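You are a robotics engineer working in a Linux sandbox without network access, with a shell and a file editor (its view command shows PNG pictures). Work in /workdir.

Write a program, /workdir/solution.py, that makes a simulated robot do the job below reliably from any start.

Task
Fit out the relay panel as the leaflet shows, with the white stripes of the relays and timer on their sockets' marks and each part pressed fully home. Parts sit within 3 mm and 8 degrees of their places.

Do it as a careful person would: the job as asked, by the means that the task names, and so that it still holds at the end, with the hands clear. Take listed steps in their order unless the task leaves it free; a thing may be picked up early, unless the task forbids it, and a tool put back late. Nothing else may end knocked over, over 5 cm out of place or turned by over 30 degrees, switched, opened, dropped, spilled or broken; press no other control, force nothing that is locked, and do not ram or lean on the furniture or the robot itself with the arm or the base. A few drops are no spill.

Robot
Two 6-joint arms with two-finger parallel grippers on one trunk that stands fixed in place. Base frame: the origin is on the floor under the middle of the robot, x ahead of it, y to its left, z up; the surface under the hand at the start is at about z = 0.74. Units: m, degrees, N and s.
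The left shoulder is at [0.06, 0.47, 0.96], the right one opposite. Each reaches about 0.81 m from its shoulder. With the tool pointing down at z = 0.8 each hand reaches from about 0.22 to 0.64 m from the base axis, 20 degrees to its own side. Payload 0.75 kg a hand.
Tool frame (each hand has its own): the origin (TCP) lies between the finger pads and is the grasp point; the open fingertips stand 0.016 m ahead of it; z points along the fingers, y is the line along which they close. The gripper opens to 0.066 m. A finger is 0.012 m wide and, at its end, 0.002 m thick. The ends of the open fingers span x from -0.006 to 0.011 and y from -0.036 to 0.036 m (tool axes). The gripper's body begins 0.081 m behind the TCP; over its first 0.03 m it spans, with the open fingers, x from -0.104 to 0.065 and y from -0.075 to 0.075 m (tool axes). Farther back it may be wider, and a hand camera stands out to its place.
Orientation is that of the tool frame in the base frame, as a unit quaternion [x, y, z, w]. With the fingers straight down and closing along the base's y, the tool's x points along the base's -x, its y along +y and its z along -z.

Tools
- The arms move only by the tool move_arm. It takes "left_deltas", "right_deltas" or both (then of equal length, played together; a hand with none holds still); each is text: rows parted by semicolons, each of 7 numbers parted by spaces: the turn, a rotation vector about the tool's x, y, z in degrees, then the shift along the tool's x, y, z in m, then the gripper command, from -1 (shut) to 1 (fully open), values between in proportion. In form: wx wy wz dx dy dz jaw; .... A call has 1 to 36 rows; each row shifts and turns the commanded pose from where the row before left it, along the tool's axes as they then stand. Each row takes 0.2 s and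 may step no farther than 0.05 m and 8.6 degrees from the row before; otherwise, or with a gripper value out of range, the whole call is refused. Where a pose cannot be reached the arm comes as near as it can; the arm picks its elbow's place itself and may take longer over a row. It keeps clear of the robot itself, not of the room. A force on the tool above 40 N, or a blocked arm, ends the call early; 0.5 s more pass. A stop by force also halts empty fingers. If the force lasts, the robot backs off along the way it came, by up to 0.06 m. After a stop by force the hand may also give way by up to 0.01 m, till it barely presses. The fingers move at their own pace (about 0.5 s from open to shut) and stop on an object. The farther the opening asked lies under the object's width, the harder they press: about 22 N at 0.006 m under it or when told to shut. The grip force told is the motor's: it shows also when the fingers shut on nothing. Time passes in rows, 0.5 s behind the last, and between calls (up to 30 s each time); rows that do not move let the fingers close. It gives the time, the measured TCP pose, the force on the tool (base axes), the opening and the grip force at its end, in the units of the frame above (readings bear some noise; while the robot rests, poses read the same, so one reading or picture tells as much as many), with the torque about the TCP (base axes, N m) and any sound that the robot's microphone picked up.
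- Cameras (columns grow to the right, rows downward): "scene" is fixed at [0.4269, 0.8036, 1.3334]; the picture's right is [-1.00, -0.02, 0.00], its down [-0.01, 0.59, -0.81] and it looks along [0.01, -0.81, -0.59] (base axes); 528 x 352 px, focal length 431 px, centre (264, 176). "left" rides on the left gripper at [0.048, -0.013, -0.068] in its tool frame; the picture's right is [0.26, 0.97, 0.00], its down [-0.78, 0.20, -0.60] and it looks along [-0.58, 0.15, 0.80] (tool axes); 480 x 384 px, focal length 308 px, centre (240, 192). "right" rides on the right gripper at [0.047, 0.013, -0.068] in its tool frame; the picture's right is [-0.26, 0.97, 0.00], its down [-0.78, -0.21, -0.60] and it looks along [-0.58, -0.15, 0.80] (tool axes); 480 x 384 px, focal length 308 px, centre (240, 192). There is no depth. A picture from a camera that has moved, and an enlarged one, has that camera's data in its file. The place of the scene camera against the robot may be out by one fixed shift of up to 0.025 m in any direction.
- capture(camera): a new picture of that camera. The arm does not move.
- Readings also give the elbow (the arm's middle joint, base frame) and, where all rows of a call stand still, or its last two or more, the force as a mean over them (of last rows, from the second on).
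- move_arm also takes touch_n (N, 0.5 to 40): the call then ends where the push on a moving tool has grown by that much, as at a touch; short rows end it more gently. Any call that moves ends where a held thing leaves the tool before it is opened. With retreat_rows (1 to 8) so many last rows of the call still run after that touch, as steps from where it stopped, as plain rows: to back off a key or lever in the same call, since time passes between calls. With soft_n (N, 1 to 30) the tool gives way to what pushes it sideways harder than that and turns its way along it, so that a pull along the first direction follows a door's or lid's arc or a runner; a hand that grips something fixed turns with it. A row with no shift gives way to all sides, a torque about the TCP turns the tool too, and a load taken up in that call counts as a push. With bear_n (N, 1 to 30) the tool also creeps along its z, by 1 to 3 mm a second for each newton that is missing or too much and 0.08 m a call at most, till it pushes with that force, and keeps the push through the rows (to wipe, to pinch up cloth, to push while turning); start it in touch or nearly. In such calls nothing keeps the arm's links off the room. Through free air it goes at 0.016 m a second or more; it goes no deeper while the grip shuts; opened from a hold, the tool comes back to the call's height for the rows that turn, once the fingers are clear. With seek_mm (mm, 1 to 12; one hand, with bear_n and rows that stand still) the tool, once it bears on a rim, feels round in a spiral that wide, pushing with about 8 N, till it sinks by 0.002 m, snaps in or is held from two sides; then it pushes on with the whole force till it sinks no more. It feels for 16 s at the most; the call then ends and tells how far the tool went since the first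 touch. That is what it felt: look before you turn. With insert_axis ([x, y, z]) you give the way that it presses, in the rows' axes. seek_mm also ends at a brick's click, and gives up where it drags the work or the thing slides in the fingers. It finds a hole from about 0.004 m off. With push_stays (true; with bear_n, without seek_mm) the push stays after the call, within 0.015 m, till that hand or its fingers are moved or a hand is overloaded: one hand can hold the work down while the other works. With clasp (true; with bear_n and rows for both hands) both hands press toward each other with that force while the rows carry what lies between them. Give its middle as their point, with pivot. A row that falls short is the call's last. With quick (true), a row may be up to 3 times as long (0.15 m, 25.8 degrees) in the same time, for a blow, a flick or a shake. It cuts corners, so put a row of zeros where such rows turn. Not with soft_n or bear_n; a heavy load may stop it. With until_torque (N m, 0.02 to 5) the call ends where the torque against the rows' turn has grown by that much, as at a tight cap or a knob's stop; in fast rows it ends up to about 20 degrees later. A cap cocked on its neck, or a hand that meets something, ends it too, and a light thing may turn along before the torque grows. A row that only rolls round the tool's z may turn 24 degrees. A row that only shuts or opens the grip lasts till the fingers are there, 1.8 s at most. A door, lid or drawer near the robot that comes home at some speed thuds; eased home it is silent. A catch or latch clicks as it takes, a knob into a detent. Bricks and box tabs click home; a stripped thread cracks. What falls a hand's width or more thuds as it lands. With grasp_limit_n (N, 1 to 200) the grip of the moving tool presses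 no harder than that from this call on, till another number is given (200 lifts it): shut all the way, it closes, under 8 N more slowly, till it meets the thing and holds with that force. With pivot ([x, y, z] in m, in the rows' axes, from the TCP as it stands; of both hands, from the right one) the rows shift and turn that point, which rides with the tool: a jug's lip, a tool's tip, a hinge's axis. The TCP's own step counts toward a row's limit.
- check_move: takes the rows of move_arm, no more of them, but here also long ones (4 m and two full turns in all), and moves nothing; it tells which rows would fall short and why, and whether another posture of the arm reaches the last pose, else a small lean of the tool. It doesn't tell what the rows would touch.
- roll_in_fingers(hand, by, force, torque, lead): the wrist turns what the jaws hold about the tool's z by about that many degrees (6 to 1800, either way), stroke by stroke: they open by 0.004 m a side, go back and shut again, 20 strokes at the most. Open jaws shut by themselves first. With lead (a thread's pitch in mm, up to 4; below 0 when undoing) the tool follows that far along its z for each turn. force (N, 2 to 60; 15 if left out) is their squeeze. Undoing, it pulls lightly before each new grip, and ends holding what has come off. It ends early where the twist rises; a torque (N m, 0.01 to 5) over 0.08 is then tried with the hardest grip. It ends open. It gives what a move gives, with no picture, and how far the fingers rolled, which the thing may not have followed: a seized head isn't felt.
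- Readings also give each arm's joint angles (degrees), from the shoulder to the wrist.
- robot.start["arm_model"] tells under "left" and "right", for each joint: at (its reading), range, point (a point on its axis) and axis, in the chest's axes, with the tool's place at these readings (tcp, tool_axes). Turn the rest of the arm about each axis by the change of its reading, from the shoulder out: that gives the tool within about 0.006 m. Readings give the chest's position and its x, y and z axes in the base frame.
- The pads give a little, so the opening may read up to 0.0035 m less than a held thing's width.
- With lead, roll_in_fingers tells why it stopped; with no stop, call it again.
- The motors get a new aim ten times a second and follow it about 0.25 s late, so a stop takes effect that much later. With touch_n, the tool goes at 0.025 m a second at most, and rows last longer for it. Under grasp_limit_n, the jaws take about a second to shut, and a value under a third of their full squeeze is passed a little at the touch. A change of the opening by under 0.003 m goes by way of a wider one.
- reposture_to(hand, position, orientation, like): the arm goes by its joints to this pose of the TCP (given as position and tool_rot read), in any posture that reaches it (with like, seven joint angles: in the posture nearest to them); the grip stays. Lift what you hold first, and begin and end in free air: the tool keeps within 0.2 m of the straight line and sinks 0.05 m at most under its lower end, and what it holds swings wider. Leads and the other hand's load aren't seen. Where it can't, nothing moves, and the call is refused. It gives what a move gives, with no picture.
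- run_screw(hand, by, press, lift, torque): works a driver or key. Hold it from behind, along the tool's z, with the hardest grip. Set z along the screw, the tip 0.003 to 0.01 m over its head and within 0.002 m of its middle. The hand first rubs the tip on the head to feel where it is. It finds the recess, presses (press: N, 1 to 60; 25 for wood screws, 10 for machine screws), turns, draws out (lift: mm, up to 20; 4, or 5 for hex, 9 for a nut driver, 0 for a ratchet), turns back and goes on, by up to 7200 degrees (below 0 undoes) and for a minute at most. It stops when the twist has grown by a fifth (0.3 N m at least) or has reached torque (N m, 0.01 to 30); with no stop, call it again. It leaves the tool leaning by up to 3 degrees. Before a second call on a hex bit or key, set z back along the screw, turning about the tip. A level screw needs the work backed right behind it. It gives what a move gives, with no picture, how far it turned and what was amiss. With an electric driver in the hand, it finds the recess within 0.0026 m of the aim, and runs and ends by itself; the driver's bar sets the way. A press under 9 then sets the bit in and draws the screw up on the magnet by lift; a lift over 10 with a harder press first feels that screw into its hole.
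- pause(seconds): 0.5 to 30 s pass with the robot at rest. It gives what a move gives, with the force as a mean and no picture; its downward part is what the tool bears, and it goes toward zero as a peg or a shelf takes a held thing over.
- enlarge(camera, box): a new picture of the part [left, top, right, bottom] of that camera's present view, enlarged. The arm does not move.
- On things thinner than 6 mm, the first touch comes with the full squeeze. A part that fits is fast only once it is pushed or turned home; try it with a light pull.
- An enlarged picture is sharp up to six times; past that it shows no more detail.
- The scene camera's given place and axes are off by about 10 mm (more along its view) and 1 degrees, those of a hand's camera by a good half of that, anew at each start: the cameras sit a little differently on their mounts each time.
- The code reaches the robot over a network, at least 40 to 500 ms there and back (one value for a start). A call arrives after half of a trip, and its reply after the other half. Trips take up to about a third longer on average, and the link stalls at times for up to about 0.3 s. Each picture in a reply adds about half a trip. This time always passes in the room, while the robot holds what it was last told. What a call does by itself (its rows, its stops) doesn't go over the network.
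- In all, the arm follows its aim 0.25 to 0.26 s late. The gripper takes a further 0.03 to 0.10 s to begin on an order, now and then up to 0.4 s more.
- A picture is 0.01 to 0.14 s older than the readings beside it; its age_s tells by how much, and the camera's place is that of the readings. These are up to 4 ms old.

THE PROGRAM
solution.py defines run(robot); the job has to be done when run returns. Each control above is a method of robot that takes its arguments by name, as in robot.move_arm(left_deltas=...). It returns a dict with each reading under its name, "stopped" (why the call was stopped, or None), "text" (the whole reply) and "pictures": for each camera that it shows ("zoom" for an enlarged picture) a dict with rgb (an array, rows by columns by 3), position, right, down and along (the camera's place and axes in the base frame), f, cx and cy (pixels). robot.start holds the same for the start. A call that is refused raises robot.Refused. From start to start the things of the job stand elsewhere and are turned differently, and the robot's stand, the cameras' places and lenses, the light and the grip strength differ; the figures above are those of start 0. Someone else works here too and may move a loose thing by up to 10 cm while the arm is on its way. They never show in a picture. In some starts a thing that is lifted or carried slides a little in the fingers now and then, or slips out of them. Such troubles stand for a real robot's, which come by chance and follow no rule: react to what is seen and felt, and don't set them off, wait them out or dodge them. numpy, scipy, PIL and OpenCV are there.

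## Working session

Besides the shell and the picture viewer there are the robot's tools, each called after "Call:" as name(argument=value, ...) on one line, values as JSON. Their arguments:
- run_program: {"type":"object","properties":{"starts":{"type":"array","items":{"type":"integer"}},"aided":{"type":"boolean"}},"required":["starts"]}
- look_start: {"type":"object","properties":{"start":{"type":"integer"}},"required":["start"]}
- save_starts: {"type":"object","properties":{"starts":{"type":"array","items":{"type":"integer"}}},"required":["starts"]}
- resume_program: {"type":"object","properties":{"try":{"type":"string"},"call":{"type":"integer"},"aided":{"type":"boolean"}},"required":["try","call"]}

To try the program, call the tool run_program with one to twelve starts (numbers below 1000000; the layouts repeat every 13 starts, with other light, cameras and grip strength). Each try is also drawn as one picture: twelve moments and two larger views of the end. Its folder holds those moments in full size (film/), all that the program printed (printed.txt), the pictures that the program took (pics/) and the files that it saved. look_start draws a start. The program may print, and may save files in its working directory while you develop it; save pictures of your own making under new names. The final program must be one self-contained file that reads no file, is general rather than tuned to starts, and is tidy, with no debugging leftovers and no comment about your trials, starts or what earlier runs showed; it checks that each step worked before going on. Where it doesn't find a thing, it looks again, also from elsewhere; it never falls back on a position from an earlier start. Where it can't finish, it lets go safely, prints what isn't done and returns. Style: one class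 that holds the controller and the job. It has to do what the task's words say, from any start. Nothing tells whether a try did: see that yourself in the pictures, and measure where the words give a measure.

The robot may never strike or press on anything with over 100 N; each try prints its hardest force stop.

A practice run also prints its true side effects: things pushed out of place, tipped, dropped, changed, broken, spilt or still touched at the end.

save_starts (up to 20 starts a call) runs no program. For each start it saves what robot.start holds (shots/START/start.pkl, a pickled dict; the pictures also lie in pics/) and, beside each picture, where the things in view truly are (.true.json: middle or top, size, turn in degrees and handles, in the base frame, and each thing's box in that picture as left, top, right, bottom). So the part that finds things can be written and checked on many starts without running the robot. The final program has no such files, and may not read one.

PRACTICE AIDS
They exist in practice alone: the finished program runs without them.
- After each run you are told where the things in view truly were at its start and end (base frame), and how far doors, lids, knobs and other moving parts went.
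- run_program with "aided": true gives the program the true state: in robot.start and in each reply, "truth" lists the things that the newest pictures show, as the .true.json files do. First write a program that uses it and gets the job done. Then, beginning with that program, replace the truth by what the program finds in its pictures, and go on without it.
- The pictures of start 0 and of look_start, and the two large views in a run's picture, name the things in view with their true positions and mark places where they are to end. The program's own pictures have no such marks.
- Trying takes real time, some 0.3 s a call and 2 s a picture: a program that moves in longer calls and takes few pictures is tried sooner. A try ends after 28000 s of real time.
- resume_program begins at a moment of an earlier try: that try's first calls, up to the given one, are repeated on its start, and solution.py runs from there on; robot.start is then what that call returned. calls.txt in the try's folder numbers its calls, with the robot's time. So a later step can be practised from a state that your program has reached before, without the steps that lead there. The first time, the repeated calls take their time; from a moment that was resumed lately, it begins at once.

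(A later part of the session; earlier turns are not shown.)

```bash
cd /workdir && cat src/c_vision.py src/d_arm.py src/e_plan.py
```

```text
# ---------------------------------------------------------------- pictures

LOOK_DOWN = np.diag([1.0, -1.0, -1.0])
DIRECTIONS = 8


def camera_of(picture):
    left, _, right = np.linalg.svd(np.array([picture["right"], picture["down"], picture["along"]]).T)
    return pose(left @ right, picture["position"])


def make_view(picture, camera):
    """A picture with its camera's pose; `free` marks the pixels that show the room."""
    rgb = np.ascontiguousarray(picture["rgb"], np.uint8)
    return {"rgb": rgb, "camera": camera, "f": picture["f"], "free": np.ones(rgb.shape[:2], np.uint8),
            "centre": np.array([picture["cx"], picture["cy"]]) - 0.5, "burnt": (rgb.max(2) >= 248).mean() > 0.2}


def lens(view):
    return np.array([[view["f"], 0, view["centre"][0]], [0, view["f"], view["centre"][1]], [0, 0, 1]])


def project(view, seen):
    """Pixels of points given in the camera's frame."""
    return seen[..., :2] / np.maximum(seen[..., 2:], 1e-3) * view["f"] + view["centre"]


def pixels(view, points):
    return project(view, apply(inverse(view["camera"]), points))


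def lookup(image, at):
    """The image's values at the pixels; zero outside it."""
    column, row = np.moveaxis(np.rint(at).astype(int), -1, 0)
    rows, columns = image.shape[:2]
    values = image[row.clip(0, rows - 1), column.clip(0, columns - 1)]
    values[(row < 0) | (row >= rows) | (column < 0) | (column >= columns)] = 0
    return values


def silhouette(view, solids, frame, grow=0):
    mask = np.zeros_like(view["free"])
    to_camera = inverse(view["camera"]) @ frame
    for rings, _ in solids:
        at = project(view, apply(to_camera, rings.reshape(-1, 3))).clip(-3e4, 3e4)
        hull = cv2.convexHull(np.rint(at).astype(np.int32))
        cv2.fillConvexPoly(mask, hull, 1)
        if grow:
            cv2.polylines(mask, [hull], True, 1, 2 * int(grow))
    return mask


def without(view, mask):
    return {**view, "free": view["free"] & (mask == 0)}


def rectify(view, site, half, pixel):
    """The view as if its camera looked straight down, cut to a square round the site."""
    count = int(half / pixel)
    eye = view["camera"][:3, 3]
    seen = LOOK_DOWN @ (site - eye)
    out = {**view, "camera": pose(LOOK_DOWN, eye), "f": seen[2] / pixel, "centre": count - seen[:2] / pixel}
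    warp = lens(out) @ LOOK_DOWN @ view["camera"][:3, :3] @ np.linalg.inv(lens(view))
    smooth = cv2.GaussianBlur(view["rgb"], (0, 0), 0.4 * pixel * view["f"] / norm(seen))
    out["rgb"] = cv2.warpPerspective(smooth, warp, (2 * count + 1,) * 2, borderMode=cv2.BORDER_REPLICATE)
    out["free"] = cv2.warpPerspective(view["free"], warp, (2 * count + 1,) * 2, flags=cv2.INTER_NEAREST)
    return out


def ramp(value, low, high):
    return np.clip((value - low) / (high - low), 0, 1)


def colour_classes(rgb):
    hsv = cv2.cvtColor(rgb.reshape(-1, 1, 3).astype(np.float32), cv2.COLOR_RGB2HSV).reshape(rgb.shape)
    hue, depth, light = np.moveaxis(hsv, -1, 0)
    depth = depth * light / (light + 12)

    def tint(middle, width, pale, deep):
        return ramp(np.abs((hue - middle + 180) % 360 - 180), width + 6, width) * ramp(depth, pale, deep)

    mat = tint(152, 22, 0.08, 0.14) * ramp(depth, 0.46, 0.38)
    plain = ramp(depth, 0.3, 0.18) * (1 - mat)
    return {"red": tint(357, 11, 0.2, 0.35), "orange": tint(21, 8, 0.35, 0.6), "yellow": tint(50, 7, 0.35, 0.5),
            "green": tint(138, 16, 0.33, 0.45), "blue": tint(221, 11, 0.2, 0.35), "mat": mat,
            "wood": tint(35, 12, 0.15, 0.22), "brass": tint(45, 12, 0.2, 0.35), "clear": 0.5 * (1 - mat),
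            "black": ramp(light, 110, 70) * ramp(depth * light, 35, 22) * (1 - mat * ramp(light, 35, 55)),
            "white": plain * ramp(light, 100, 190), "grey": plain * ramp(light, 40, 65), "steel": 0.8 * plain}


@functools.cache
def burnt_classes():
    """Tables of the colour classes for a burnt-out picture, where a full channel may stand for a far brighter one."""
    tables = colour_classes(np.moveaxis(np.mgrid[4:384:8, 4:384:8, 4:384:8], 0, -1))
    for axis in range(3):
        tables = {name: np.maximum.reduceat(table, range(32), axis) for name, table in tables.items()}
    return tables


def likeness(view, rgb):
    """How much each of these pixels of the view looks like each of the colours that the models name, from 0 to 1."""
    like = colour_classes(rgb)
    if view["burnt"]:
        full = rgb.max(-1) >= 248
        for name, table in burnt_classes().items():
            like[name][full] = table[tuple(rgb[full].T // 8)]
    return like


def edge_maps(view):
    """For each direction, how surely an edge of that direction runs near each pixel."""
    image = view["rgb"].astype(np.float32)
    dx, dy = (cv2.Sobel(image, -1, *order, scale=0.125) for order in ((1, 0), (0, 1)))
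    xx, yy, xy = (dx * dx).sum(2), (dy * dy).sum(2), (dx * dy).sum(2)
    contrast = (xx + yy) / (image.mean(2) + 40) ** 2
    strength = contrast / (contrast + 0.1 ** 2) * np.minimum(contrast / cv2.dilate(contrast + 1e-9, None) * 1.5, 1)
    angle = np.arctan2(2 * xy, xx - yy)
    maps = [strength * ramp(np.cos(angle - 2 * np.pi * k / DIRECTIONS), 0.5, 0.95) for k in range(DIRECTIONS)]
    maps = np.array([cv2.GaussianBlur(cv2.dilate(one, None), (0, 0), 0.9) for one in maps])
    return maps - cv2.blur(maps.mean(0), (9, 9)) - 0.1


def search(model, frames, views, site, reach, pixel, stride=2):
    """Tries each of the poses at every level shift up to `reach`; gives the scores and the best shifted poses."""
    span = norm(apply(frames, model["corners"][::3]) - site).max()
    steps = np.arange(-int(reach / pixel / stride), int(reach / pixel / stride) + 1) * stride
    across, down = (grid.ravel() for grid in np.meshgrid(steps, steps))
    names, colours = np.unique(model["colours"], return_inverse=True)
    total = np.zeros((len(frames), len(across)), np.float32)
    for view in views:
        view = rectify(view, site, reach + 1.4 * span, pixel)
        like, size = likeness(view, view["rgb"]), len(view["rgb"])
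        cues = (np.concatenate([edge_maps(view), [like[name] - 0.35 for name in names]]) * view["free"]).ravel()
        to_camera = inverse(view["camera"]) @ frames
        eyes = inverse(to_camera)[:, None, :3, 3]
        at = project(view, apply(to_camera, model["points"]))
        run = project(view, apply(to_camera, model["points"] + pixel * model["tangents"])) - at
        direction = np.rint(np.arctan2(run[..., 0], -run[..., 1]) / np.pi * DIRECTIONS).astype(int) % DIRECTIONS
        facing = (unit(eyes - model["spots"]) * model["spot_normals"]).sum(-1).clip(0)
        weights = np.hstack([outlined(model, eyes) * norm(run).clip(0, 1), facing]).astype(np.float32)
        channel = np.hstack([direction, np.broadcast_to(DIRECTIONS + colours, facing.shape)])
        at = np.hstack([at, project(view, apply(to_camera, model["spots"]))])
        at = np.rint(at).astype(int).clip(steps[-1], size - 1 - steps[-1])
        index = (channel * size + at[..., 1]) * size + at[..., 0]
        for score, weight, place in zip(total, weights, index):
            score += weight[weight > 0] @ cues[place[weight > 0, None] + down * size + across]
    best = total.argmax(1)
    return total.max(1), shift(across[best] * pixel, -down[best] * pixel) @ frames


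def find_edges(model, frame, view, reach):
    """For each visible point on the model's edges, the three strongest picture edges across it."""
    to_camera = inverse(view["camera"]) @ frame
    index = visible_edges(model, inverse(to_camera)[:3, 3])
    seen = apply(to_camera, model["points"][index])
    at = project(view, seen)
    run = project(view, seen + model["tangents"][index] @ to_camera[:3, :3].T * 1e-4) - at
    keep = (seen[:, 2] > 0.02) & (lookup(view["free"], at) > 0) & (norm(run) * seen[:, 2] > 0.25e-4 * view["f"])
    if not keep.any():
        return None
    index, at, run = index[keep], at[keep], unit(run[keep])
    normal = run[:, ::-1] * [1, -1]
    steps = np.arange(-reach - 1.5, reach + 1.6, 0.5)
    line = (at[:, None] + steps[:, None] * normal[:, None]).astype(np.float32)
    profile = sum(cv2.remap(view["rgb"], line + (k * run[:, None]).astype(np.float32), None, cv2.INTER_LINEAR,
                            borderMode=cv2.BORDER_REPLICATE).astype(np.float32) for k in (-1.5, -0.5, 0.5, 1.5))
    profile = cv2.GaussianBlur(profile / 4, (5, 1), 1.0)
    slope = norm(profile[:, 2:] - profile[:, :-2])
    before, here, after = slope[:, :-2], slope[:, 1:-1], slope[:, 2:]
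    contrast = np.where((here > before) & (here >= after), here / (profile[:, 2:-2].mean(2) + 40), 0)
    place = steps[2:-2] + 0.25 * (after - before) / np.maximum(2 * here - before - after, 1e-6)
    order = np.argsort(-contrast, 1)[:, :3]
    contrast, place = np.take_along_axis(contrast, order, 1), np.take_along_axis(place, order, 1).clip(-99, 99)
    return {"index": index, "normal": normal, "level": (at * normal).sum(1)[:, None] + place,
            "weight": contrast ** 2 / (contrast ** 2 + 0.1 ** 2) * np.sqrt(contrast / (contrast[:, :1] + 1e-9))}


def misfit(model, frame, view, edges, blur):
    """How far each edge point is off in pixels, its weight, and how a nudge of the model moves it."""
    to_camera, points, normal = inverse(view["camera"]) @ frame, model["points"][edges["index"]], edges["normal"]
    seen = apply(to_camera, points)
    off = edges["level"] - (project(view, seen) * normal).sum(1)[:, None]
    weight = edges["weight"] * np.exp(-0.5 * (off / blur) ** 2)
    support = weight.sum(1)
    rate = np.c_[normal, -(normal * seen[:, :2]).sum(1) / seen[:, 2]] * view["f"] / seen[:, 2:] @ to_camera[:3, :3]
    return (weight * off).sum(1) / (support + 1e-12), support / (support + 0.15), np.c_[rate, np.cross(points, rate)]


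def refine(model, frame, views, blurs, prior, anchor=None):
    """Fits the model's edges to the views, from coarse to fine; `blurs` are in millimetres.

    Gives the pose, the information that the views hold on it, and the share of the edges that were found.
    """
    anchor = frame if anchor is None else anchor
    for blur in blurs:
        widths = [max(blur * MM * view["f"] / norm(view["camera"][:3, 3] - frame[:3, 3]), 0.6) for view in views]
        found = [find_edges(model, frame, view, 2.5 * width) for view, width in zip(views, widths)]
        for _ in range(4):
            information, pull, weights = np.zeros((6, 6)), -prior @ offset(anchor, frame), [np.zeros(3)]
            for view, edges, width in zip(views, found, widths):
                if edges:
                    off, weight, rate = misfit(model, frame, view, edges, width)
                    information += rate.T * weight @ rate / width ** 2
                    pull += rate.T @ (weight * off) / width ** 2
                    weights.append(weight)
            frame = frame @ nudge(np.linalg.solve(information + prior, pull))
    return frame, information, np.concatenate(weights).mean()


def find_mount(view, opening):
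    """Where a hand's camera truly sits on its tool, from the outline of the open fingers."""
    model = make_model(finger_solids(opening)[:2], 0.7)
    model["crease"][:] = False
    model["normals"][:, model["points"][:, 2] < -0.022] = 0
    index = visible_edges(model, view["camera"][:3, 3])
    points, outward = model["points"][index], unit(model["normals"].sum(0)[index]) * 0.8 * MM
    light = ramp(cv2.GaussianBlur(view["rgb"].max(2).astype(np.float32), (0, 0), 1.0), 30, 100)
    moves = np.stack(np.meshgrid(*[np.linspace(-22, 22, 41) * MM] * 3), -1).reshape(41, -1, 1, 3)
    contrast = np.array([(lookup(light, pixels(view, (points + outward)[::3] + move))
                          - lookup(light, pixels(view, (points - outward)[::3] + move))).sum(1) for move in moves])
    start = pose(at=moves.reshape(-1, 3)[contrast.argmax()])
    fingers, _, support = refine(model, start, [view], (1, 0.5, 0.25, 0.2), stiffness(5, 0.4), np.eye(4))
    return inverse(fingers) @ view["camera"], support


# ---------------------------------------------------------------- the arms' geometry

SIDE = {"left": 1, "right": -1}
SHOULDER = {hand: np.array([0.06, 0.47 * side, 0.96]) for hand, side in SIDE.items()}
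ELBOW_AHEAD, UPPER_ARM, FOREARM, HAND = 0.0595, 0.3, 0.3, 0.1997
STRETCH = 0.602
FULL_OPENING = 0.066
PARKED = np.array([0.0, -35, 115, 0, 90, 0])
SPRINGS = np.array([250, 330, 280, 65, 110, 30])


def forward(hand, angles):
    """Tool pose for joint angles in degrees."""
    waist, shoulder, elbow, twist, wrist, roll = np.moveaxis(angles, -1, 0)
    return (shift(*SHOULDER[hand]) @ turn("z", waist) @ turn("y", shoulder) @ shift(ELBOW_AHEAD, 0, UPPER_ARM)
            @ turn("y", elbow) @ shift(z=FOREARM) @ turn("z", twist) @ turn("y", wrist) @ turn("z", roll)
            @ shift(z=HAND))


def wrist_of(hand, tool):
    return tool[..., :3, 3] - HAND * tool[..., :3, 2] - SHOULDER[hand]


def joints(hand, tool):
    """Joint angles for a tool pose; a pose out of reach is drawn toward the shoulder."""
    x, y, z = np.moveaxis(wrist_of(hand, tool), -1, 0)
    out = np.minimum(np.hypot(x, y), np.sqrt(np.maximum(STRETCH ** 2 - z ** 2, 0)))
    upper, kink = np.hypot(ELBOW_AHEAD, UPPER_ARM), np.arctan2(ELBOW_AHEAD, UPPER_ARM)
    bend = np.arccos(np.clip((out ** 2 + z ** 2 - upper ** 2 - FOREARM ** 2) / (2 * upper * FOREARM), -1, 1))
    lean = np.arctan2(out, z) - np.arctan2(FOREARM * np.sin(bend), upper + FOREARM * np.cos(bend))
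    waist = np.arctan2(y, x)
    forearm = turn("z", np.degrees(waist)) @ turn("y", np.degrees(lean + bend))
    rest = np.swapaxes(forearm, -1, -2) @ tool
    return np.degrees(np.stack([waist, lean - kink, bend + kink, np.arctan2(rest[..., 1, 2], rest[..., 0, 2]),
                                np.arccos(np.clip(rest[..., 2, 2], -1, 1)),
                                np.arctan2(rest[..., 2, 1], -rest[..., 2, 0])], -1))


def strain(hand, tool):
    """How near a pose takes the arm to its limits: 0 is easy, infinite is out of reach."""
    waist, _, elbow, twist, wrist, roll = np.abs(np.moveaxis(joints(hand, tool), -1, 0))
    near = np.array([ramp(norm(wrist_of(hand, tool)), 0.54, 0.595), ramp(elbow, 130, 150), ramp(waist, 90, 110),
                     ramp(twist, 60, 120), ramp(wrist, 35, 14), ramp(wrist, 105, 120), ramp(roll, 150, 168)])
    return np.where(near.max(0) < 1, (near ** 2).sum(0), np.inf)


def droop(angles):
    """How far gravity pulls each joint past its command, after a move downward."""
    shoulder, elbow, _, wrist = np.moveaxis(np.radians(angles[..., 1:5]), -1, 0)
    reach = np.stack([np.sin(shoulder + 0.2), np.sin(shoulder + elbow), np.sin(shoulder + elbow + wrist)], -1)
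    return reach @ np.array([[0, 0.5, 0, 0, 0, 0], [0, 0.3, 0.1, 0, 0, 0], [0, 0.1, 0.1, 0, 0.1, 0]])


def pushing(hand, tool, depth):
    """The pose to aim at, about `depth` lower, so that the soft joints push straight down from this one."""
    angles = joints(hand, tool)
    levers = (forward(hand, angles + 0.01 * np.eye(6))[:, 2, 3] - forward(hand, angles)[2, 3]) / 0.01
    return forward(hand, angles - depth * levers / SPRINGS / (levers ** 2 / SPRINGS).sum())


def between(a, b, shares):
    """Poses along the straight way from a to b."""
    return a @ nudge(offset(a, b) * np.asarray(shares)[:, None])


def paced(path, stride):
    """Picks the rows of a move from a finely divided path, so that it starts and ends gently."""
    steps = offset(path[:-1], path[1:])
    along = np.r_[0, np.cumsum(np.maximum(norm(steps[:, :3]) / stride, norm(steps[:, 3:]) / np.radians(7.5)))]
    count = int(along[-1]) + 4
    pace = np.minimum(np.minimum(np.arange(1, count + 1) / 2, np.arange(count, 0, -1) / 4), 1)
    place = np.interp(np.cumsum(pace) / pace.sum() * along[-1], along, np.arange(len(path)))
    index = np.minimum(place.astype(int), len(steps) - 1)
    return path[index] @ nudge(steps[index] * (place - index)[:, None])


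def hand_points(opening):
    """Points on the fingers and, with some room to spare, round the gripper, its camera and the wrist."""
    def grid(x0, x1, y0, y1, z, step):
        xs, ys = (np.linspace(a, b, int((b - a) / step) + 2) for a, b in ((x0, x1), (y0, y1)))
        return [(x, y, z) for x in xs for y in ys]

    levels, spans = (-72, -47, -28, 17), ((-33, -33, -19, -1), (33, 33, 18, 8), (0, 2, 4, 0), (36, 32, 23, 2))
    finger = np.array([point for z in (17, 14, 11, 8, 4, 0, -5, -10, -16, -22, -28, -37, -47, -60)
                       for point in grid(*(np.interp(z, levels, span) for span in spans), z, 10)])
    finger = finger * MM + [0, opening / 2, 0]
    body = (grid(-44, 30, -86, 86, -67, 13) + grid(-44, 30, -86, 86, -100, 22) + grid(42, 71, -30, 30, -63, 13)
            + grid(42, 71, -30, 30, -90, 15) + grid(-110, -50, -29, 29, -89, 15) + grid(-127, -60, -29, 29, -108, 20))
    for z in (-130, -165, -200, -235):
        body += grid(-48, 35, -40, 40, z, 28)
    return np.vstack([finger, finger * [1, -1, 1], np.array(body) * MM])


# ---------------------------------------------------------------- calibration

JOINT_DOUBT = [0.9, 0.5, 0.5, 3.0, 2.5, 3.0]
MOUNT_DOUBT = [0.15 * MM] * 3 + [np.radians(0.3)] * 3


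def panel_pose(errors):
    return shift(errors[0], errors[1], TABLE) @ turn("z", errors[2])


def arm_errors(errors, hand):
    """A hand's joint offsets and the nudge of its camera, out of all the calibrated numbers."""
    return errors[3:].reshape(2, 2, 6)[list(SIDE).index(hand)]


def calibrate(errors, mounts, sightings):
    """Finds the panel's place and the arms' errors that explain where the cameras saw the panel."""
    doubt = np.r_[1, 1, 30, (JOINT_DOUBT + MOUNT_DOUBT) * 2]
    stacks = {hand: [np.array(column) for column in zip(*seen)] for hand, seen in sightings.items() if seen}

    def misfits(guess):
        rows = []
        for hand, (angles, cameras, scales) in stacks.items():
            offsets, mount = arm_errors(guess, hand)
            expected = forward(hand, angles + offsets) @ nudge(mount) @ mounts[hand]
            rows.append(scales @ offset(expected, panel_pose(guess) @ cameras)[..., None])
        return np.concatenate(rows)[..., 0]

    for outlier in (1e6, 100, 20):
        now = misfits(errors)
        rates = np.array([(misfits(errors + step) - now).ravel() / 1e-4 for step in np.diag(doubt) * 1e-4])
        weighted = rates * np.repeat(1 / (1 + (now ** 2).sum(1) / outlier), 6)
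        errors = errors - doubt * np.linalg.solve(weighted @ rates.T + np.eye(len(doubt)),
                                                  weighted @ now.ravel() + errors / doubt)
    return errors


# ---------------------------------------------------------------- the height of things on the bench

CELL = 0.002
MAP_CORNER = np.array([0.15, -0.8])
MAP_SIZE = (420, 792)


def cells(points):
    return ((points[..., :2] - MAP_CORNER) / CELL)[..., ::-1]


def bare_map():
    """The bench, and the robot's own base at its near edge."""
    heights = np.full(MAP_SIZE, TABLE, np.float32)
    heights[:int((0.19 - MAP_CORNER[0]) / CELL)] = 0.84
    return heights


def raise_map(heights, solids, frame):
    """Enters the solids, standing at this pose, in a map of heights."""
    for rings, _ in solids:
        rings = apply(frame, rings)
        normals, anchors = facets(rings)
        at = cells(rings.reshape(-1, 3))[:, ::-1]
        box = tuple(slice(*np.clip([int(low), int(high) + 2], 0, size))
                    for low, high, size in zip(at.min(0), at.max(0), MAP_SIZE))
        ground = np.moveaxis(np.mgrid[box], 0, -1) * CELL + MAP_CORNER
        rise = np.where(np.abs(normals[:, 2]) < 1e-6, 1e-6, normals[:, 2])
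        level = ((normals * anchors).sum(1) - ground @ normals[:, :2].T) / rise
        top, bottom = level[..., rise > 0].min(-1), level[..., rise < 0].max(-1)
        heights[box] = np.maximum(heights[box], np.where(top > bottom, top, 0))
    return heights


def padded(heights, margin):
    """The map with everything grown sideways by the margin."""
    size = 2 * round(margin / CELL) + 1
    return cv2.dilate(heights, cv2.getStructuringElement(cv2.MORPH_ELLIPSE, (size, size)))


def headroom(heights, frames, points):
    """How far the points stand above the map, at the least, for each of the poses."""
    placed = apply(frames, points)
    return (placed[..., 2] - np.maximum(lookup(heights, cells(placed).clip(0)), TABLE)).min(-1)


# ---------------------------------------------------------------- where to look from

CAMERA = np.array([0.048, 0, -0.068])


def viewing_poses(hand, point, distance, slant):
    """Tool poses that show the point between the open fingers, `slant` degrees off the tool's axis."""
    bearing = np.degrees(np.arctan2(*(point - SHOULDER[hand])[1::-1]))
    lean, swing, roll = (grid.ravel() for grid in np.meshgrid(
        np.arange(-24, 61, 12), np.arange(-36, 37, 12), np.arange(-160, 161, 20)))
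    ahead = CAMERA + distance * turn("y", -slant)[:3, 2]
    tools = (pose(at=point) @ turn("z", bearing) @ turn("y", 180 - lean) @ turn("x", swing) @ turn("z", roll)
             @ pose(at=-ahead))
    return tools[strain(hand, tools) < 0.8]


def sight_lines(tools, point):
    return unit(apply(tools, CAMERA[None])[..., 0, :] - point)


def survey_poses(hand, panel):
    """Poses, high over the bench, that show a hand's side of the work place from several directions."""
    side, chosen = SIDE[hand], []
    for x, y, toward in ((0, 0, (0, 0.7)), (0, 0, (-0.7, 0)), (-0.16, 0.02, (0, 0)), (-0.16, 0.18, (0, -0.3)),
                         (-0.16, 0.33, (0, 0.1)), (-0.12, 0.2, (0.4, 0.3)), (0, 0.17, (0, 0)), (0, 0.33, (-0.3, -0.4)),
                         (0.13, 0.3, (0, 0)), (0.13, 0.18, (-0.2, 0.6)), (0.14, 0.05, (0, 0)),
                         (0.13, 0.2, (-0.7, -0.2))):
        point = apply(panel, np.array([[x, y * side, 0]]))[0]
        tools = np.concatenate([viewing_poses(hand, point, distance, 21) for distance in (0.35, 0.4)])
        tools = tools[tools[:, 2, 3] > np.where(tools[:, 0, 3] > panel[0, 3] + 0.06, 1.03, 0.98)]
        if len(tools):
            wanted = unit(np.array([toward[0], toward[1] * side, 1]))
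            cost = norm(sight_lines(tools, point) - wanted) + 0.1 * strain(hand, tools)
            chosen.append(tools[np.argmin(cost + np.abs(joints(hand, tools)[:, 5]) / 1500)])
    return chosen
```

```bash
cd /workdir && cat src/e_find.py src/f_grasp.py
```

```text
# ---------------------------------------------------------------- finding the parts

LEVELS = np.array([1, 7, 13, 20, 28, 37, 48, 62, 80, 105, 140, 190, 270]) * MM
COARSE = 2
SIGNS = ("red", "green", "blue", "yellow", "orange", "grey", "black", "thing")
BENCH_EDGE = 0.23


def ground_plan(step=1):
    return np.moveaxis(np.mgrid[:MAP_SIZE[0]:step, :MAP_SIZE[1]:step], 0, -1) * CELL + MAP_CORNER


def cast_votes(views):
    """For points over the bench: the share of the views that show each colour there, and how many views do."""
    plan = ground_plan(COARSE)
    votes = np.zeros((len(LEVELS), *plan.shape[:2], len(SIGNS) + 1), np.uint16)
    for view in views:
        rgb = cv2.GaussianBlur(view["rgb"], (0, 0), 1.0)
        like = likeness(view, rgb)
        busy = cv2.morphologyEx(rgb, cv2.MORPH_GRADIENT, np.ones((5, 5))).max(2) / (rgb.max(2) + 40.0)
        like["thing"] = 1 - (like["mat"] + like["wood"] * (1 - like["yellow"]) * (1 - like["orange"])) * ramp(
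            busy, 0.24, 0.12)
        layers = np.dstack([like[name] for name in SIGNS] + [view["free"]]) * view["free"][..., None] * 100
        layers = [np.ascontiguousarray(three, np.uint8) for three in np.dsplit(layers, 3)]
        for level, tally in zip(LEVELS, votes):
            to_bench = np.array([[0, CELL * COARSE, MAP_CORNER[0]], [CELL * COARSE, 0, MAP_CORNER[1]],
                                 [0, 0, TABLE + level], [0, 0, 1]])
            if view["camera"][2, 3] > TABLE + level + 0.02:
                warp = lens(view) @ inverse(view["camera"])[:3] @ to_bench
                tally += np.dstack([cv2.warpPerspective(three, warp, plan.shape[1::-1], flags=cv2.WARP_INVERSE_MAP)
                                    for three in layers])
    seen = votes[..., -1] / np.float32(100)
    return {name: votes[..., k] / (100 * seen + 1e-3) for k, name in enumerate(SIGNS)}, seen


def clutter_of(shares, seen):
    """Map of how high things may stand, where no bare bench was seen.

    The tall things, the leaflets, lean away from the robot, and nothing stands close before the robot.
    """
    filled = np.cumprod((shares["thing"] > 0.75) | (seen < 1), 0).sum(0)
    heights = np.where(filled > 0, LEVELS[np.minimum(filled, len(LEVELS) - 1)], 0).astype(np.float32)
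    heights[ground_plan(COARSE)[..., 0] < np.where(seen[0] < 3, 0.34, BENCH_EDGE + 0.02)] = 0
    heights = cv2.morphologyEx(heights, cv2.MORPH_OPEN, np.ones((3, 3)))
    heights = cv2.morphologyEx(heights, cv2.MORPH_CLOSE, np.ones((3, 3)))
    for before, row in zip(heights, heights[1:]):
        np.minimum(row, np.maximum(before, 0.04) + 1.8 * CELL * COARSE, out=row)
    return TABLE + cv2.resize(heights, MAP_SIZE[::-1], interpolation=cv2.INTER_NEAREST)


def sites_of(shares, seen, fixed):
    """For each colour, places where something stands that is neither fixed nor large; the likeliest first."""
    plan, low = ground_plan(COARSE), LEVELS < 0.07
    large = cv2.blur(np.where(seen[0] < 1, 1, shares["thing"][0]), (21, 21)) > 0.8
    large = cv2.dilate(large.astype(np.uint8), np.ones((11, 11))) & (padded(fixed, 0.05)[::COARSE, ::COARSE] <= TABLE)
    above = TABLE + LEVELS[low, None, None] > padded(fixed, 0.006)[::COARSE, ::COARSE] + 0.005
    weight = above * (large == 0) * (plan[..., 0] > BENCH_EDGE) * seen[low] / (seen[low] + 1) * (seen[low] > 1.5)
    sites = {}
    for name, share in shares.items():
        share = share[low] * shares["thing"][low]
        share = weight * np.array([cv2.GaussianBlur(one, (0, 0), 1.2) - 0.6 * cv2.blur(one, (25, 25)) for one in share])
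        most = share.max(0)
        peaks = np.argwhere((most == cv2.dilate(most, np.ones((13, 13)))) & (most > 0.14))
        sites[name] = [np.r_[plan[row, column], TABLE + LEVELS[share[:, row, column].argmax()]]
                       for row, column in sorted(peaks, key=lambda cell: -most[tuple(cell)])[:40]]
    return sites


def attitudes(kind, leaning):
    """The ways in which a part may rest on a level surface, or else lean on something."""
    shape, quarters = kind["shape"], turn("z", np.arange(0, 360 if kind["colour"] == "grey" else 180, 90))
    if shape == "fuse":
        ways = turn("y", np.array([-30, -15, 15, 30, 90] if leaning else [0]))
    elif leaning:
        ways = combined(turn("y", np.array([-120, -105, -90, -75, -60, -42, -20, 20, 42, 60, 75, 90, 105, 120])),
                        turn("z", np.arange(0, 90 if shape == "relay" else 180, 22.5)))
    else:
        ways = np.concatenate([quarters[::2], turn("y", [180]), combined(turn("y", np.array([-90, 90])), quarters)])
    return combined(turn("z", np.arange(0, 180, 12)), ways, pose(at=-kind["middle"]))


def lowest(kind, frames):
    return apply(frames, kind["fine"]["corners"])[..., 2].min(-1)


def best_views(views, site, count):
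    """The views that show a place nearest, most fully and from different sides."""
    around = site + 0.03 * turn("z", np.arange(0, 360, 45))[:, :3, 0]
    eyes = np.array([view["camera"][:3, 3] - site for view in views])
    shown = np.array([lookup(view["free"], pixels(view, around)).mean() for view in views])
    worth = (shown > 0.5) * shown ** 2 * unit(eyes)[:, 2] * np.minimum([v["f"] for v in views] / norm(eyes), 1500)
    chosen = []
    while len(chosen) < count and worth.max() > 100:
        best = worth.argmax()
        chosen.append(views[best])
        worth = worth * (0.6 + 0.4 * ramp(norm(unit(eyes) - unit(eyes[best])), 0, 0.5))
        worth[best] = 0
    return chosen


def stripe_evidence(frame, views):
    """For each quarter turn of a relay, how much the views speak for its white mark and stripe being there."""
    spots = np.array([(-12.5, 0, 51)] + [(-16.8, 0, z) for z in (2.5, 12, 22, 32, 42)]) * MM
    normals = np.array([(0, 0, 4.0)] + [(-1, 0, 0)] * 5)
    spots = (spots[:, None] + np.array([-9, -6.5, -1.2, 1.2, 6.5, 9])[:, None] * [0, MM, 0]).reshape(-1, 3)
    frames, evidence = frame @ turn("z", np.arange(0, 360, 90)), np.zeros(4)
    for view in views:
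        at = pixels(view, apply(frames, spots)).reshape(4, -1, 3, 2, 2)
        left, middle, right = np.moveaxis(lookup(view["rgb"], at).min(-1).mean(-1), -1, 0)
        eyes = apply(inverse(frames), view["camera"][None, :3, 3])
        sharpness = (unit(eyes) * unit(normals)).sum(-1) * view["f"] / norm(eyes)
        weight = ramp(sharpness, 150, 900) * ramp((unit(eyes) * unit(normals)).sum(-1), 0.2, 0.45) * norm(normals)
        contrast = (middle - np.maximum(left, right)) / (middle + 30)
        evidence += (weight * lookup(view["free"], at).min((-1, -2)) * (contrast.clip(0, 0.25) - 0.07)).sum(1)
    return evidence


def stripe_side(frame, views):
    """The relay's pose with its stripe on the likeliest side, and by how much that side leads."""
    evidence = stripe_evidence(frame, views)
    return frame @ turn("z", 90 * evidence.argmax()), np.diff(np.sort(evidence))[-1]


def grade(kind, frame, views):
    """How well the views show the part at this pose: edges and colours, from 0 to about 1."""
    model, marks = kind["fine"], []
    for view in views:
        eye = (inverse(frame) @ view["camera"])[:3, 3]
        facing = (unit(eye - model["spots"]) * model["spot_normals"]).sum(1)
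        index = np.flatnonzero(facing > 0.1)
        index = index[~hidden(model, eye, model["spots"][index])]
        at = pixels(view, apply(frame, model["spots"][index]))
        weight, like = facing[index] * lookup(view["free"], at), likeness(view, lookup(view["rgb"], at))
        width = max(0.6 * MM * view["f"] / norm(eye), 0.6)
        edges = find_edges(kind["rough"], frame, view, 2.5 * width)
        if edges and weight.sum() > 0.4 * facing[index].sum():
            groups = [weight * (model["colours"][index] == name) for name in like]
            shares = [group @ like[name] / (group.sum() + 1e-9) for name, group in zip(like, groups)]
            colour = np.exp(np.average(np.log(np.add(shares, 0.1)), weights=np.sum(groups, 1) ** 0.7))
            marks.append((colour, misfit(kind["rough"], frame, view, edges, width)[1].mean()))
    return np.mean(marks, 0) if marks else np.zeros(2)


def examine(kind, site, views, fixed, leaning, reach=0.022):
    """The best fit of a part of this kind near a site."""
    views = best_views(views, site, 5)
    if not views:
        return {"grade": 0}
    ways = attitudes(kind, leaning)
    near = fixed[norm(ground_plan() - site[:2]) < 0.03]
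    floors = np.arange(near.min(), np.percentile(near, 70) + 0.003, 0.008)[:2 if leaning else 4]
    frames = combined(shift(*site[:2], floors), shift(z=-lowest(kind, ways)) @ ways)
    scores, frames = search(kind["rough"], frames, views[:4], np.r_[site[:2], floors[0] + 0.02], reach, 0.0018)
    fits, starts = [], []
    for frame in frames[np.argsort(-scores)[:40]]:
        middle = apply(frame, kind["middle"][None])[0]
        if len(fits) < 3 and all(norm(middle - at) + 0.02 * norm(frame[:3, 2] - axis) > 0.006 for at, axis in starts):
            starts.append((middle, frame[:3, 2]))
            fits.append(fit_part(kind, frame, views, fixed))
    return max(fits, key=lambda fit: fit["grade"])


def rested(kind, frame, fixed):
    """The pose put right where the part can only be flat on the bench, and how firmly a fit should keep to it."""
    model = kind["fine"]
    ups = unit(frame[2:3, :3] * [0, 1, 1]) if kind["shape"] == "fuse" else np.vstack([np.eye(3), -np.eye(3)])
    up = frame[:3, :3] @ ups[np.argmax(ups @ frame[2, :3])]
    middle = apply(frame, kind["middle"][None])[0]
    under = lookup(fixed, cells(middle + 1.1 * (apply(frame, model["points"]) - middle)))
    if up[2] < 0.9 or under.max() > TABLE + MM:
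        return frame, stiffness(3, 3)
    flat = pose(spin(unit(np.cross(up, UP)) * np.arccos(min(up[2], 1))), middle) @ pose(at=-middle) @ frame
    axes = carried(pose(flat[:3, :3]))
    return shift(z=TABLE - lowest(kind, flat)) @ flat, axes.T @ stiffness((3, 3, 0.4), (0.3, 0.3, 5)) @ axes


def fit_part(kind, frame, views, fixed, blurs=(2.5, 1.5, 0.8)):
    """The part as the views show it near this pose, with a grade from 0 to about 1."""
    frame = refine(kind["rough"], frame, views, blurs, stiffness(3, 5))[0]
    flat, prior = rested(kind, frame, fixed)
    if kind["shape"] == "relay":
        flat = stripe_side(refine(kind["rough"], flat, views, (1.2, 0.6), prior)[0], views)[0]
        prior = rested(kind, flat, fixed)[1]
    frame = refine(kind["fine"], flat, views, (1.2, 0.6, 0.3), prior)[0]
    colour, edges = grade(kind, frame, views)
    gap = np.sort(headroom(fixed, frame @ pose(at=kind["rough"]["points"]), np.zeros((1, 3))))
    sunk, afloat = -gap[len(gap) // 8], headroom(fixed, frame, kind["fine"]["points"])
    likely = ramp(sunk, 0.012, 0.004) * ramp(afloat, 0.012, 0.004)
    return {"kind": kind, "pose": frame, "grade": 2 * colour * (edges - 0.2) * likely, "marks": np.r_[colour, edges, likely]}


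def overlap(a, b):
    """Whether two parts would take up the same room."""
    def inside(one, other):
        points = apply(inverse(other["pose"]) @ one["pose"], one["kind"]["rough"]["spots"])
        return np.any([(points @ normals.T < levels + 2 * MM).all(1)
                       for normals, levels, *_ in other["kind"]["rough"]["hulls"]], 0).mean()

    return max(inside(a, b), inside(b, a)) > 0.25


def find_parts(kinds, views, fixed, known=()):
    """Looks in the views for one part of each of the kinds, other than the known parts."""
    sites = sites_of(*cast_votes(views), fixed)
    fits, found = [], []
    for leaning, own, any_colour, enough in ((False, 8, 0, 0), (False, 16, 25, 0.65), (True, 4, 4, 0.55)):
        sure = [part for part in found if part["grade"] > enough]
        for kind in {id(kind): kind for kind in kinds}.values():
            if sum(part["kind"] is kind for part in sure) < sum(other is kind for other in kinds):
                first, second = ([site for site in sites[name] if all(
                    norm((site - middle_of(part))[:2]) > 0.025 for part in (*sure, *known))]
                                 for name in (kind["colour"], "thing"))
                fits += [examine(kind, site, views, fixed, leaning) for site in first[:own] + second[:any_colour]]
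        found = []
        for fit in sorted(fits, key=lambda fit: -fit["grade"]):
            if fit["grade"] > 0.3 and not any(overlap(fit, part) for part in (*found, *known)):
                if sum(part["kind"] is fit["kind"] for part in found) < sum(kind is fit["kind"] for kind in kinds):
                    found.append(fit)
    find_parts.fits = fits
    return found


# ---------------------------------------------------------------- planning grasps

PAD = np.array([3.5, 0, 11]) * MM
PLAY = 0.008
RELEASE = 0.006
REGRASP = 3.0


@functools.cache
def grasps_of(shape):
    """Tool poses in a part's frame, the widths that they grip, their costs, and their extra costs at the seat."""
    if shape == "fuse":
        grips = [((x, 0, z), 0, 13.7, abs(x) / 30 + cost, 0) for x in (-7, 0, 7) for z, cost in ((1, 0), (3.5, 1))]
        grips.append(((0, 0, 2), 90, 50.7, 1, np.inf))
    elif shape == "cover":
        grips = [((0, 0, 30.5), 0, 12, 0, 0), ((0, 0, 30.5), 90, 30, 0.3, 0), ((0, 0, 14), 0, 27.9, 0.8, np.inf)]
    elif shape == "plug":
        grips = [((0, 0, 13), 90, 13, 0, 0), ((0, 0, 13), 0, 31, 0.2, 0)]
        grips += [((x, 0, 13), 0, 31, 0.5, 0) for x in (-3, 3)] + [((0, y, 13), 90, 13, 1, np.inf) for y in (-8, 8)]
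    else:
        grips = [((0, 0, z), yaw, 32.8, cost, 0) for z, cost in ((30, 0), (41, 0.2)) for yaw in range(0, 360, 90)]
        grips += [(turn("z", yaw)[:3, :3] @ (x, 0, z), yaw, 32.8, 1, np.inf)
                  for x in (-9, 9) for z in (20, 38) for yaw in range(0, 360, 90)]
    tilts = np.arange(-60, 61, 6) if shape == "fuse" else np.arange(-180, 180, 6)
    tools = np.concatenate([pose(at=np.multiply(point, MM)) @ turn("z", yaw) @ turn("y", 180 + tilts) @ pose(at=-PAD)
                            for point, yaw, *_ in grips])
    widths, costs, at_seat = np.repeat([grip[2:] for grip in grips], len(tilts), 0).T
    return tools, widths * MM, costs, at_seat


def alike(kind, frame, roll=48):
    """The poses in which the part fills the same room and serves the same."""
    if kind["shape"] == "fuse":
        level = frame @ turn("x", np.degrees(np.arctan2(-frame[2, 1], frame[2, 2])))
        return combined(level, turn("x", np.arange(-roll, roll + 1, 8)), turn("z", [0, 180]))
    return frame @ turn("z", [0] if kind["shape"] == "relay" else [0, 180])


def margins_of(heights):
    """The map grown by wider and wider margins, each with the cost of coming within it."""
    things = np.where(heights > TABLE + MM, heights, 0)
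    return [(padded(things, side * MM) + above * MM, cost)
            for side, above, cost in ((8, 5, 0.3), (4, 3, 1.0), (2, 1, 3.0), (0, 0, np.inf))]


def crowding(margins, tools, openings):
    """The cost of how near the hand comes to things at each of the poses."""
    costs = np.zeros(len(tools))
    for opening in np.unique(openings):
        points, index = hand_points(opening).astype(np.float32), np.flatnonzero(openings == opening)
        for some in np.array_split(index, len(index) // 500 + 1):
            placed = apply(tools[some].astype(np.float32), points)
            column, row = np.moveaxis(np.rint(cells(placed)).astype(int), -1, 0)
            cell = row.clip(0, MAP_SIZE[0] - 1) * MAP_SIZE[1] + column.clip(0, MAP_SIZE[1] - 1)
            for heights, cost in margins:
                costs[some[(placed[..., 2] < heights.ravel()[cell]).any(1)]] = cost
            costs[some[placed[..., 2].min(1) < TABLE - MM]] = np.inf
    return costs


def effort(hand, margins, tools, openings):
    """The cost of taking the hand to each of the poses; infinite where it can't go."""
    costs = np.full(tools.shape[:-2], np.inf)
    openings = np.broadcast_to(openings, costs.shape)
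    upright = (tools[..., 2, 2] < -0.3) & (openings <= FULL_OPENING)
    costs[upright] = 1.5 * strain(hand, tools[upright]) + 2 * (1 + tools[upright][:, 2, 2])
    within = np.isfinite(costs)
    costs[within] += crowding(margins, tools[within], openings[within])
    return costs


def efforts(margins, tools, openings):
    return np.array([effort(hand, margins, tools, openings) for hand in SIDE])


def pick_options(part, margins):
    """The cost of each hand's each grasp on a loose part, the tool's pose for it and the opening it needs.

    Where nothing better is left, the jaws meet the part askew and turn it. Grasps that have failed cost more.
    """
    kind, middle = part["kind"], pose(at=middle_of(part))
    grasps, widths, own, _ = grasps_of(kind["shape"])
    skews, same = np.array([0, -10, 10, -20, 20, -32, 32, -44, 44]), alike(kind, part["pose"], 24)
    tools = combined(middle @ turn("z", skews) @ inverse(middle), same)[:, None] @ grasps
    skews = np.radians(np.repeat(np.abs(skews), len(same)))[:, None]
    openings = widths / np.cos(skews) + 0.016 * np.tan(skews) + PLAY
    costs = efforts(margins, tools, openings) + skews * (1 + 300 * widths) + own
    for failed in part.get("failed", ()):
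        costs += 3 * ramp(norm(tools[..., :3, :3] - failed[:3, :3]).max(-1), 0.8, 0.2)
    best, each = costs.argmin(1), np.arange(len(grasps))
    return costs.min(1), tools[best, each], openings[best, each]


def rests_for(kind, panel, heights, avoid):
    """Poses in which a part may be set down in between, away from some places, and the cost of each."""
    plan, yaws = ground_plan(), turn("z", np.arange(0, 360, 30))
    taken = np.any([norm(plan - place[:2]) < 0.06 for place in avoid], 0)
    room = cv2.distanceTransform(((heights < TABLE + MM) & ~taken).astype(np.uint8), cv2.DIST_L2, 3) * CELL
    room = np.minimum(room, plan[..., 0] - BENCH_EDGE - 0.02)
    reaches = [norm(plan - SHOULDER[hand][:2]) for hand in SIDE]
    spots = []
    for far in (np.maximum(*reaches).clip(0.57), np.abs(reaches[0] - 0.48), np.abs(reaches[1] - 0.48)):
        worth = 8 * np.minimum(room, 0.05) + np.minimum(room, 0.09) - far - 0.3 * norm(plan - panel[:2, 3])
        spots.append(plan[np.unravel_index(worth.argmax(), worth.shape)])
    ways = [(np.eye(4), 0.5 if kind["shape"] in ("fuse", "cover") else 2.5)]
    if kind["shape"] == "cover":
        ways += [(turn("x", side), 1) for side in (-90, 90)]
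    elif kind["shape"] != "fuse":
        ways += [(turn("y", 90) @ turn("z", side), 1) for side in range(0, 360, 90 if kind["shape"] == "relay" else 180)]
    ways = [(way @ pose(at=-kind["middle"]), cost) for way, cost in ways]
    rests = [(shift(*spot, TABLE - lowest(kind, way)) @ yaw @ way, cost)
             for spot in spots for way, cost in ways for yaw in yaws]
    holes, turns = {"relay": (RELAY_RESTS, range(0, 360, 15)), "plug": (PLUG_RESTS, (90, 270))}.get(
        kind["shape"], ((), ()))
    for x, y in holes:
        hole = panel @ shift(x * MM, y * MM, HOLDER_TOP * MM)
        around = norm(plan - hole[:2, 3]) < 0.028
        if heights[around].max() < hole[2, 3] + MM and not (taken & around).any():
            rests += [(hole @ turn("z", angle), 0.5) for angle in turns]
    return tuple(map(np.array, zip(*rests)))


def heights_with(ground, parts):
    heights = ground.copy()
    for part in parts:
        raise_map(heights, part["kind"]["solids"], part["pose"])
    return heights


def others(parts, *left_out):
    return [part for part in parts if not any(part is other for other in left_out)]


def seat_is_free(seated, parts):
    loose = heights_with(np.zeros(MAP_SIZE, np.float32), [part for part in parts if not part.get("home")])
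    return headroom(padded(loose, 0.002), seated["pose"], seated["kind"]["rough"]["points"]) > 0


def seat_costs(seated, margins):
    """The cost of seating a part with each hand's each grasp."""
    grasps, widths, _, at_seat = grasps_of(seated["kind"]["shape"])
    return efforts(margins, alike(seated["kind"], seated["pose"])[:, None] @ grasps, widths + RELEASE).min(1) + at_seat


def plan_move(part, seated, parts, ground, panel, before=(), avoid=()):
    """The best grasp with which to start a loose part on its way to its seat, by way of rests if need be.

    If other parts have to be seated before it, it is only set aside.
    """
    kind = part["kind"]
    grasps, widths, own, _ = grasps_of(kind["shape"])
    heights = heights_with(ground, others(parts, part))
    margins = margins_of(heights)
    picks, tools, openings = pick_options(part, margins)
    if picks.min() == np.inf or not (before or seat_is_free(seated, others(parts, part))):
        return {"cost": np.inf, "part": part}
    direct = seat_costs(seated, margins_of(heights_with(ground, before)) if before else margins)
    rests, rest_costs = rests_for(kind, panel, heights, avoid)
    at_rest, by_rest = efforts(margins, rests[:, None] @ grasps, widths + PLAY), direct
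    for _ in range(3):
        onward = (at_rest + own + np.minimum(direct, by_rest)[:, None]).min((0, 2)) + rest_costs + REGRASP
        by_rest = (at_rest + onward[:, None]).min(1)
    costs = picks + (by_rest if before else np.minimum(direct, by_rest))
    best = np.unravel_index(costs.argmin(), costs.shape)
    return {"cost": costs[best], "part": part, "hand": list(SIDE)[best[0]], "tool": tools[best], "grasp": grasps[best[1]],
            "opening": openings[best], "width": widths[best[1]], "seated": None if before else seated,
            "rests": rests, "onward": onward, "margins": margins}


def next_move(to_do, parts, ground, panel):
    """What to take next: a part for the next seat, or else one that has to be set aside first.

    That is one which stands in the way, or one which would be hard to reach once this seat is filled.
    """
    def aside(part, avoid):
        turn_of = next((k for k, seated in enumerate(to_do) if k and seated["kind"] is part["kind"]), None)
        if turn_of is None or part.get("moves", 0) >= 2:
            return {"cost": np.inf}
        return plan_move(part, to_do[turn_of], parts, ground, panel, to_do[:turn_of], avoid)

    def pick_cost(part, around):
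        return pick_options(part, margins_of(heights_with(ground, others(around, part))))[0].min()

    seated, loose = to_do[0], [part for part in parts if not part.get("home")]
    moves = [plan_move(part, seated, parts, ground, panel) for part in loose if part["kind"] is seated["kind"]]
    best = min(moves, key=lambda move: move["cost"])
    places = np.array([middle_of(best["part"]), middle_of(seated)])
    near = sorted(others(loose, best["part"]), key=lambda part: norm(places - middle_of(part)).min())
    if best["cost"] > 9:
        for gone in ([near[k]] if k < 4 else near[:4] for k in range(min(len(near), 5))):
            if plan_move(best["part"], seated, others(parts, *gone), ground, panel)["cost"] < best["cost"] - 3:
                move = next((move for move in (aside(part, places) for part in gone) if move["cost"] < np.inf), None)
                if move:
                    return move
    for part in near:
        if norm(middle_of(part) - places[1] - [0.07, 0, 0]) < 0.16:
            later = pick_cost(part, others(parts, best["part"]) + [seated])
            if later > 4 and pick_cost(part, parts) < later - 2.5 and (move := aside(part, places))["cost"] < np.inf:
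                return move
    return best
```

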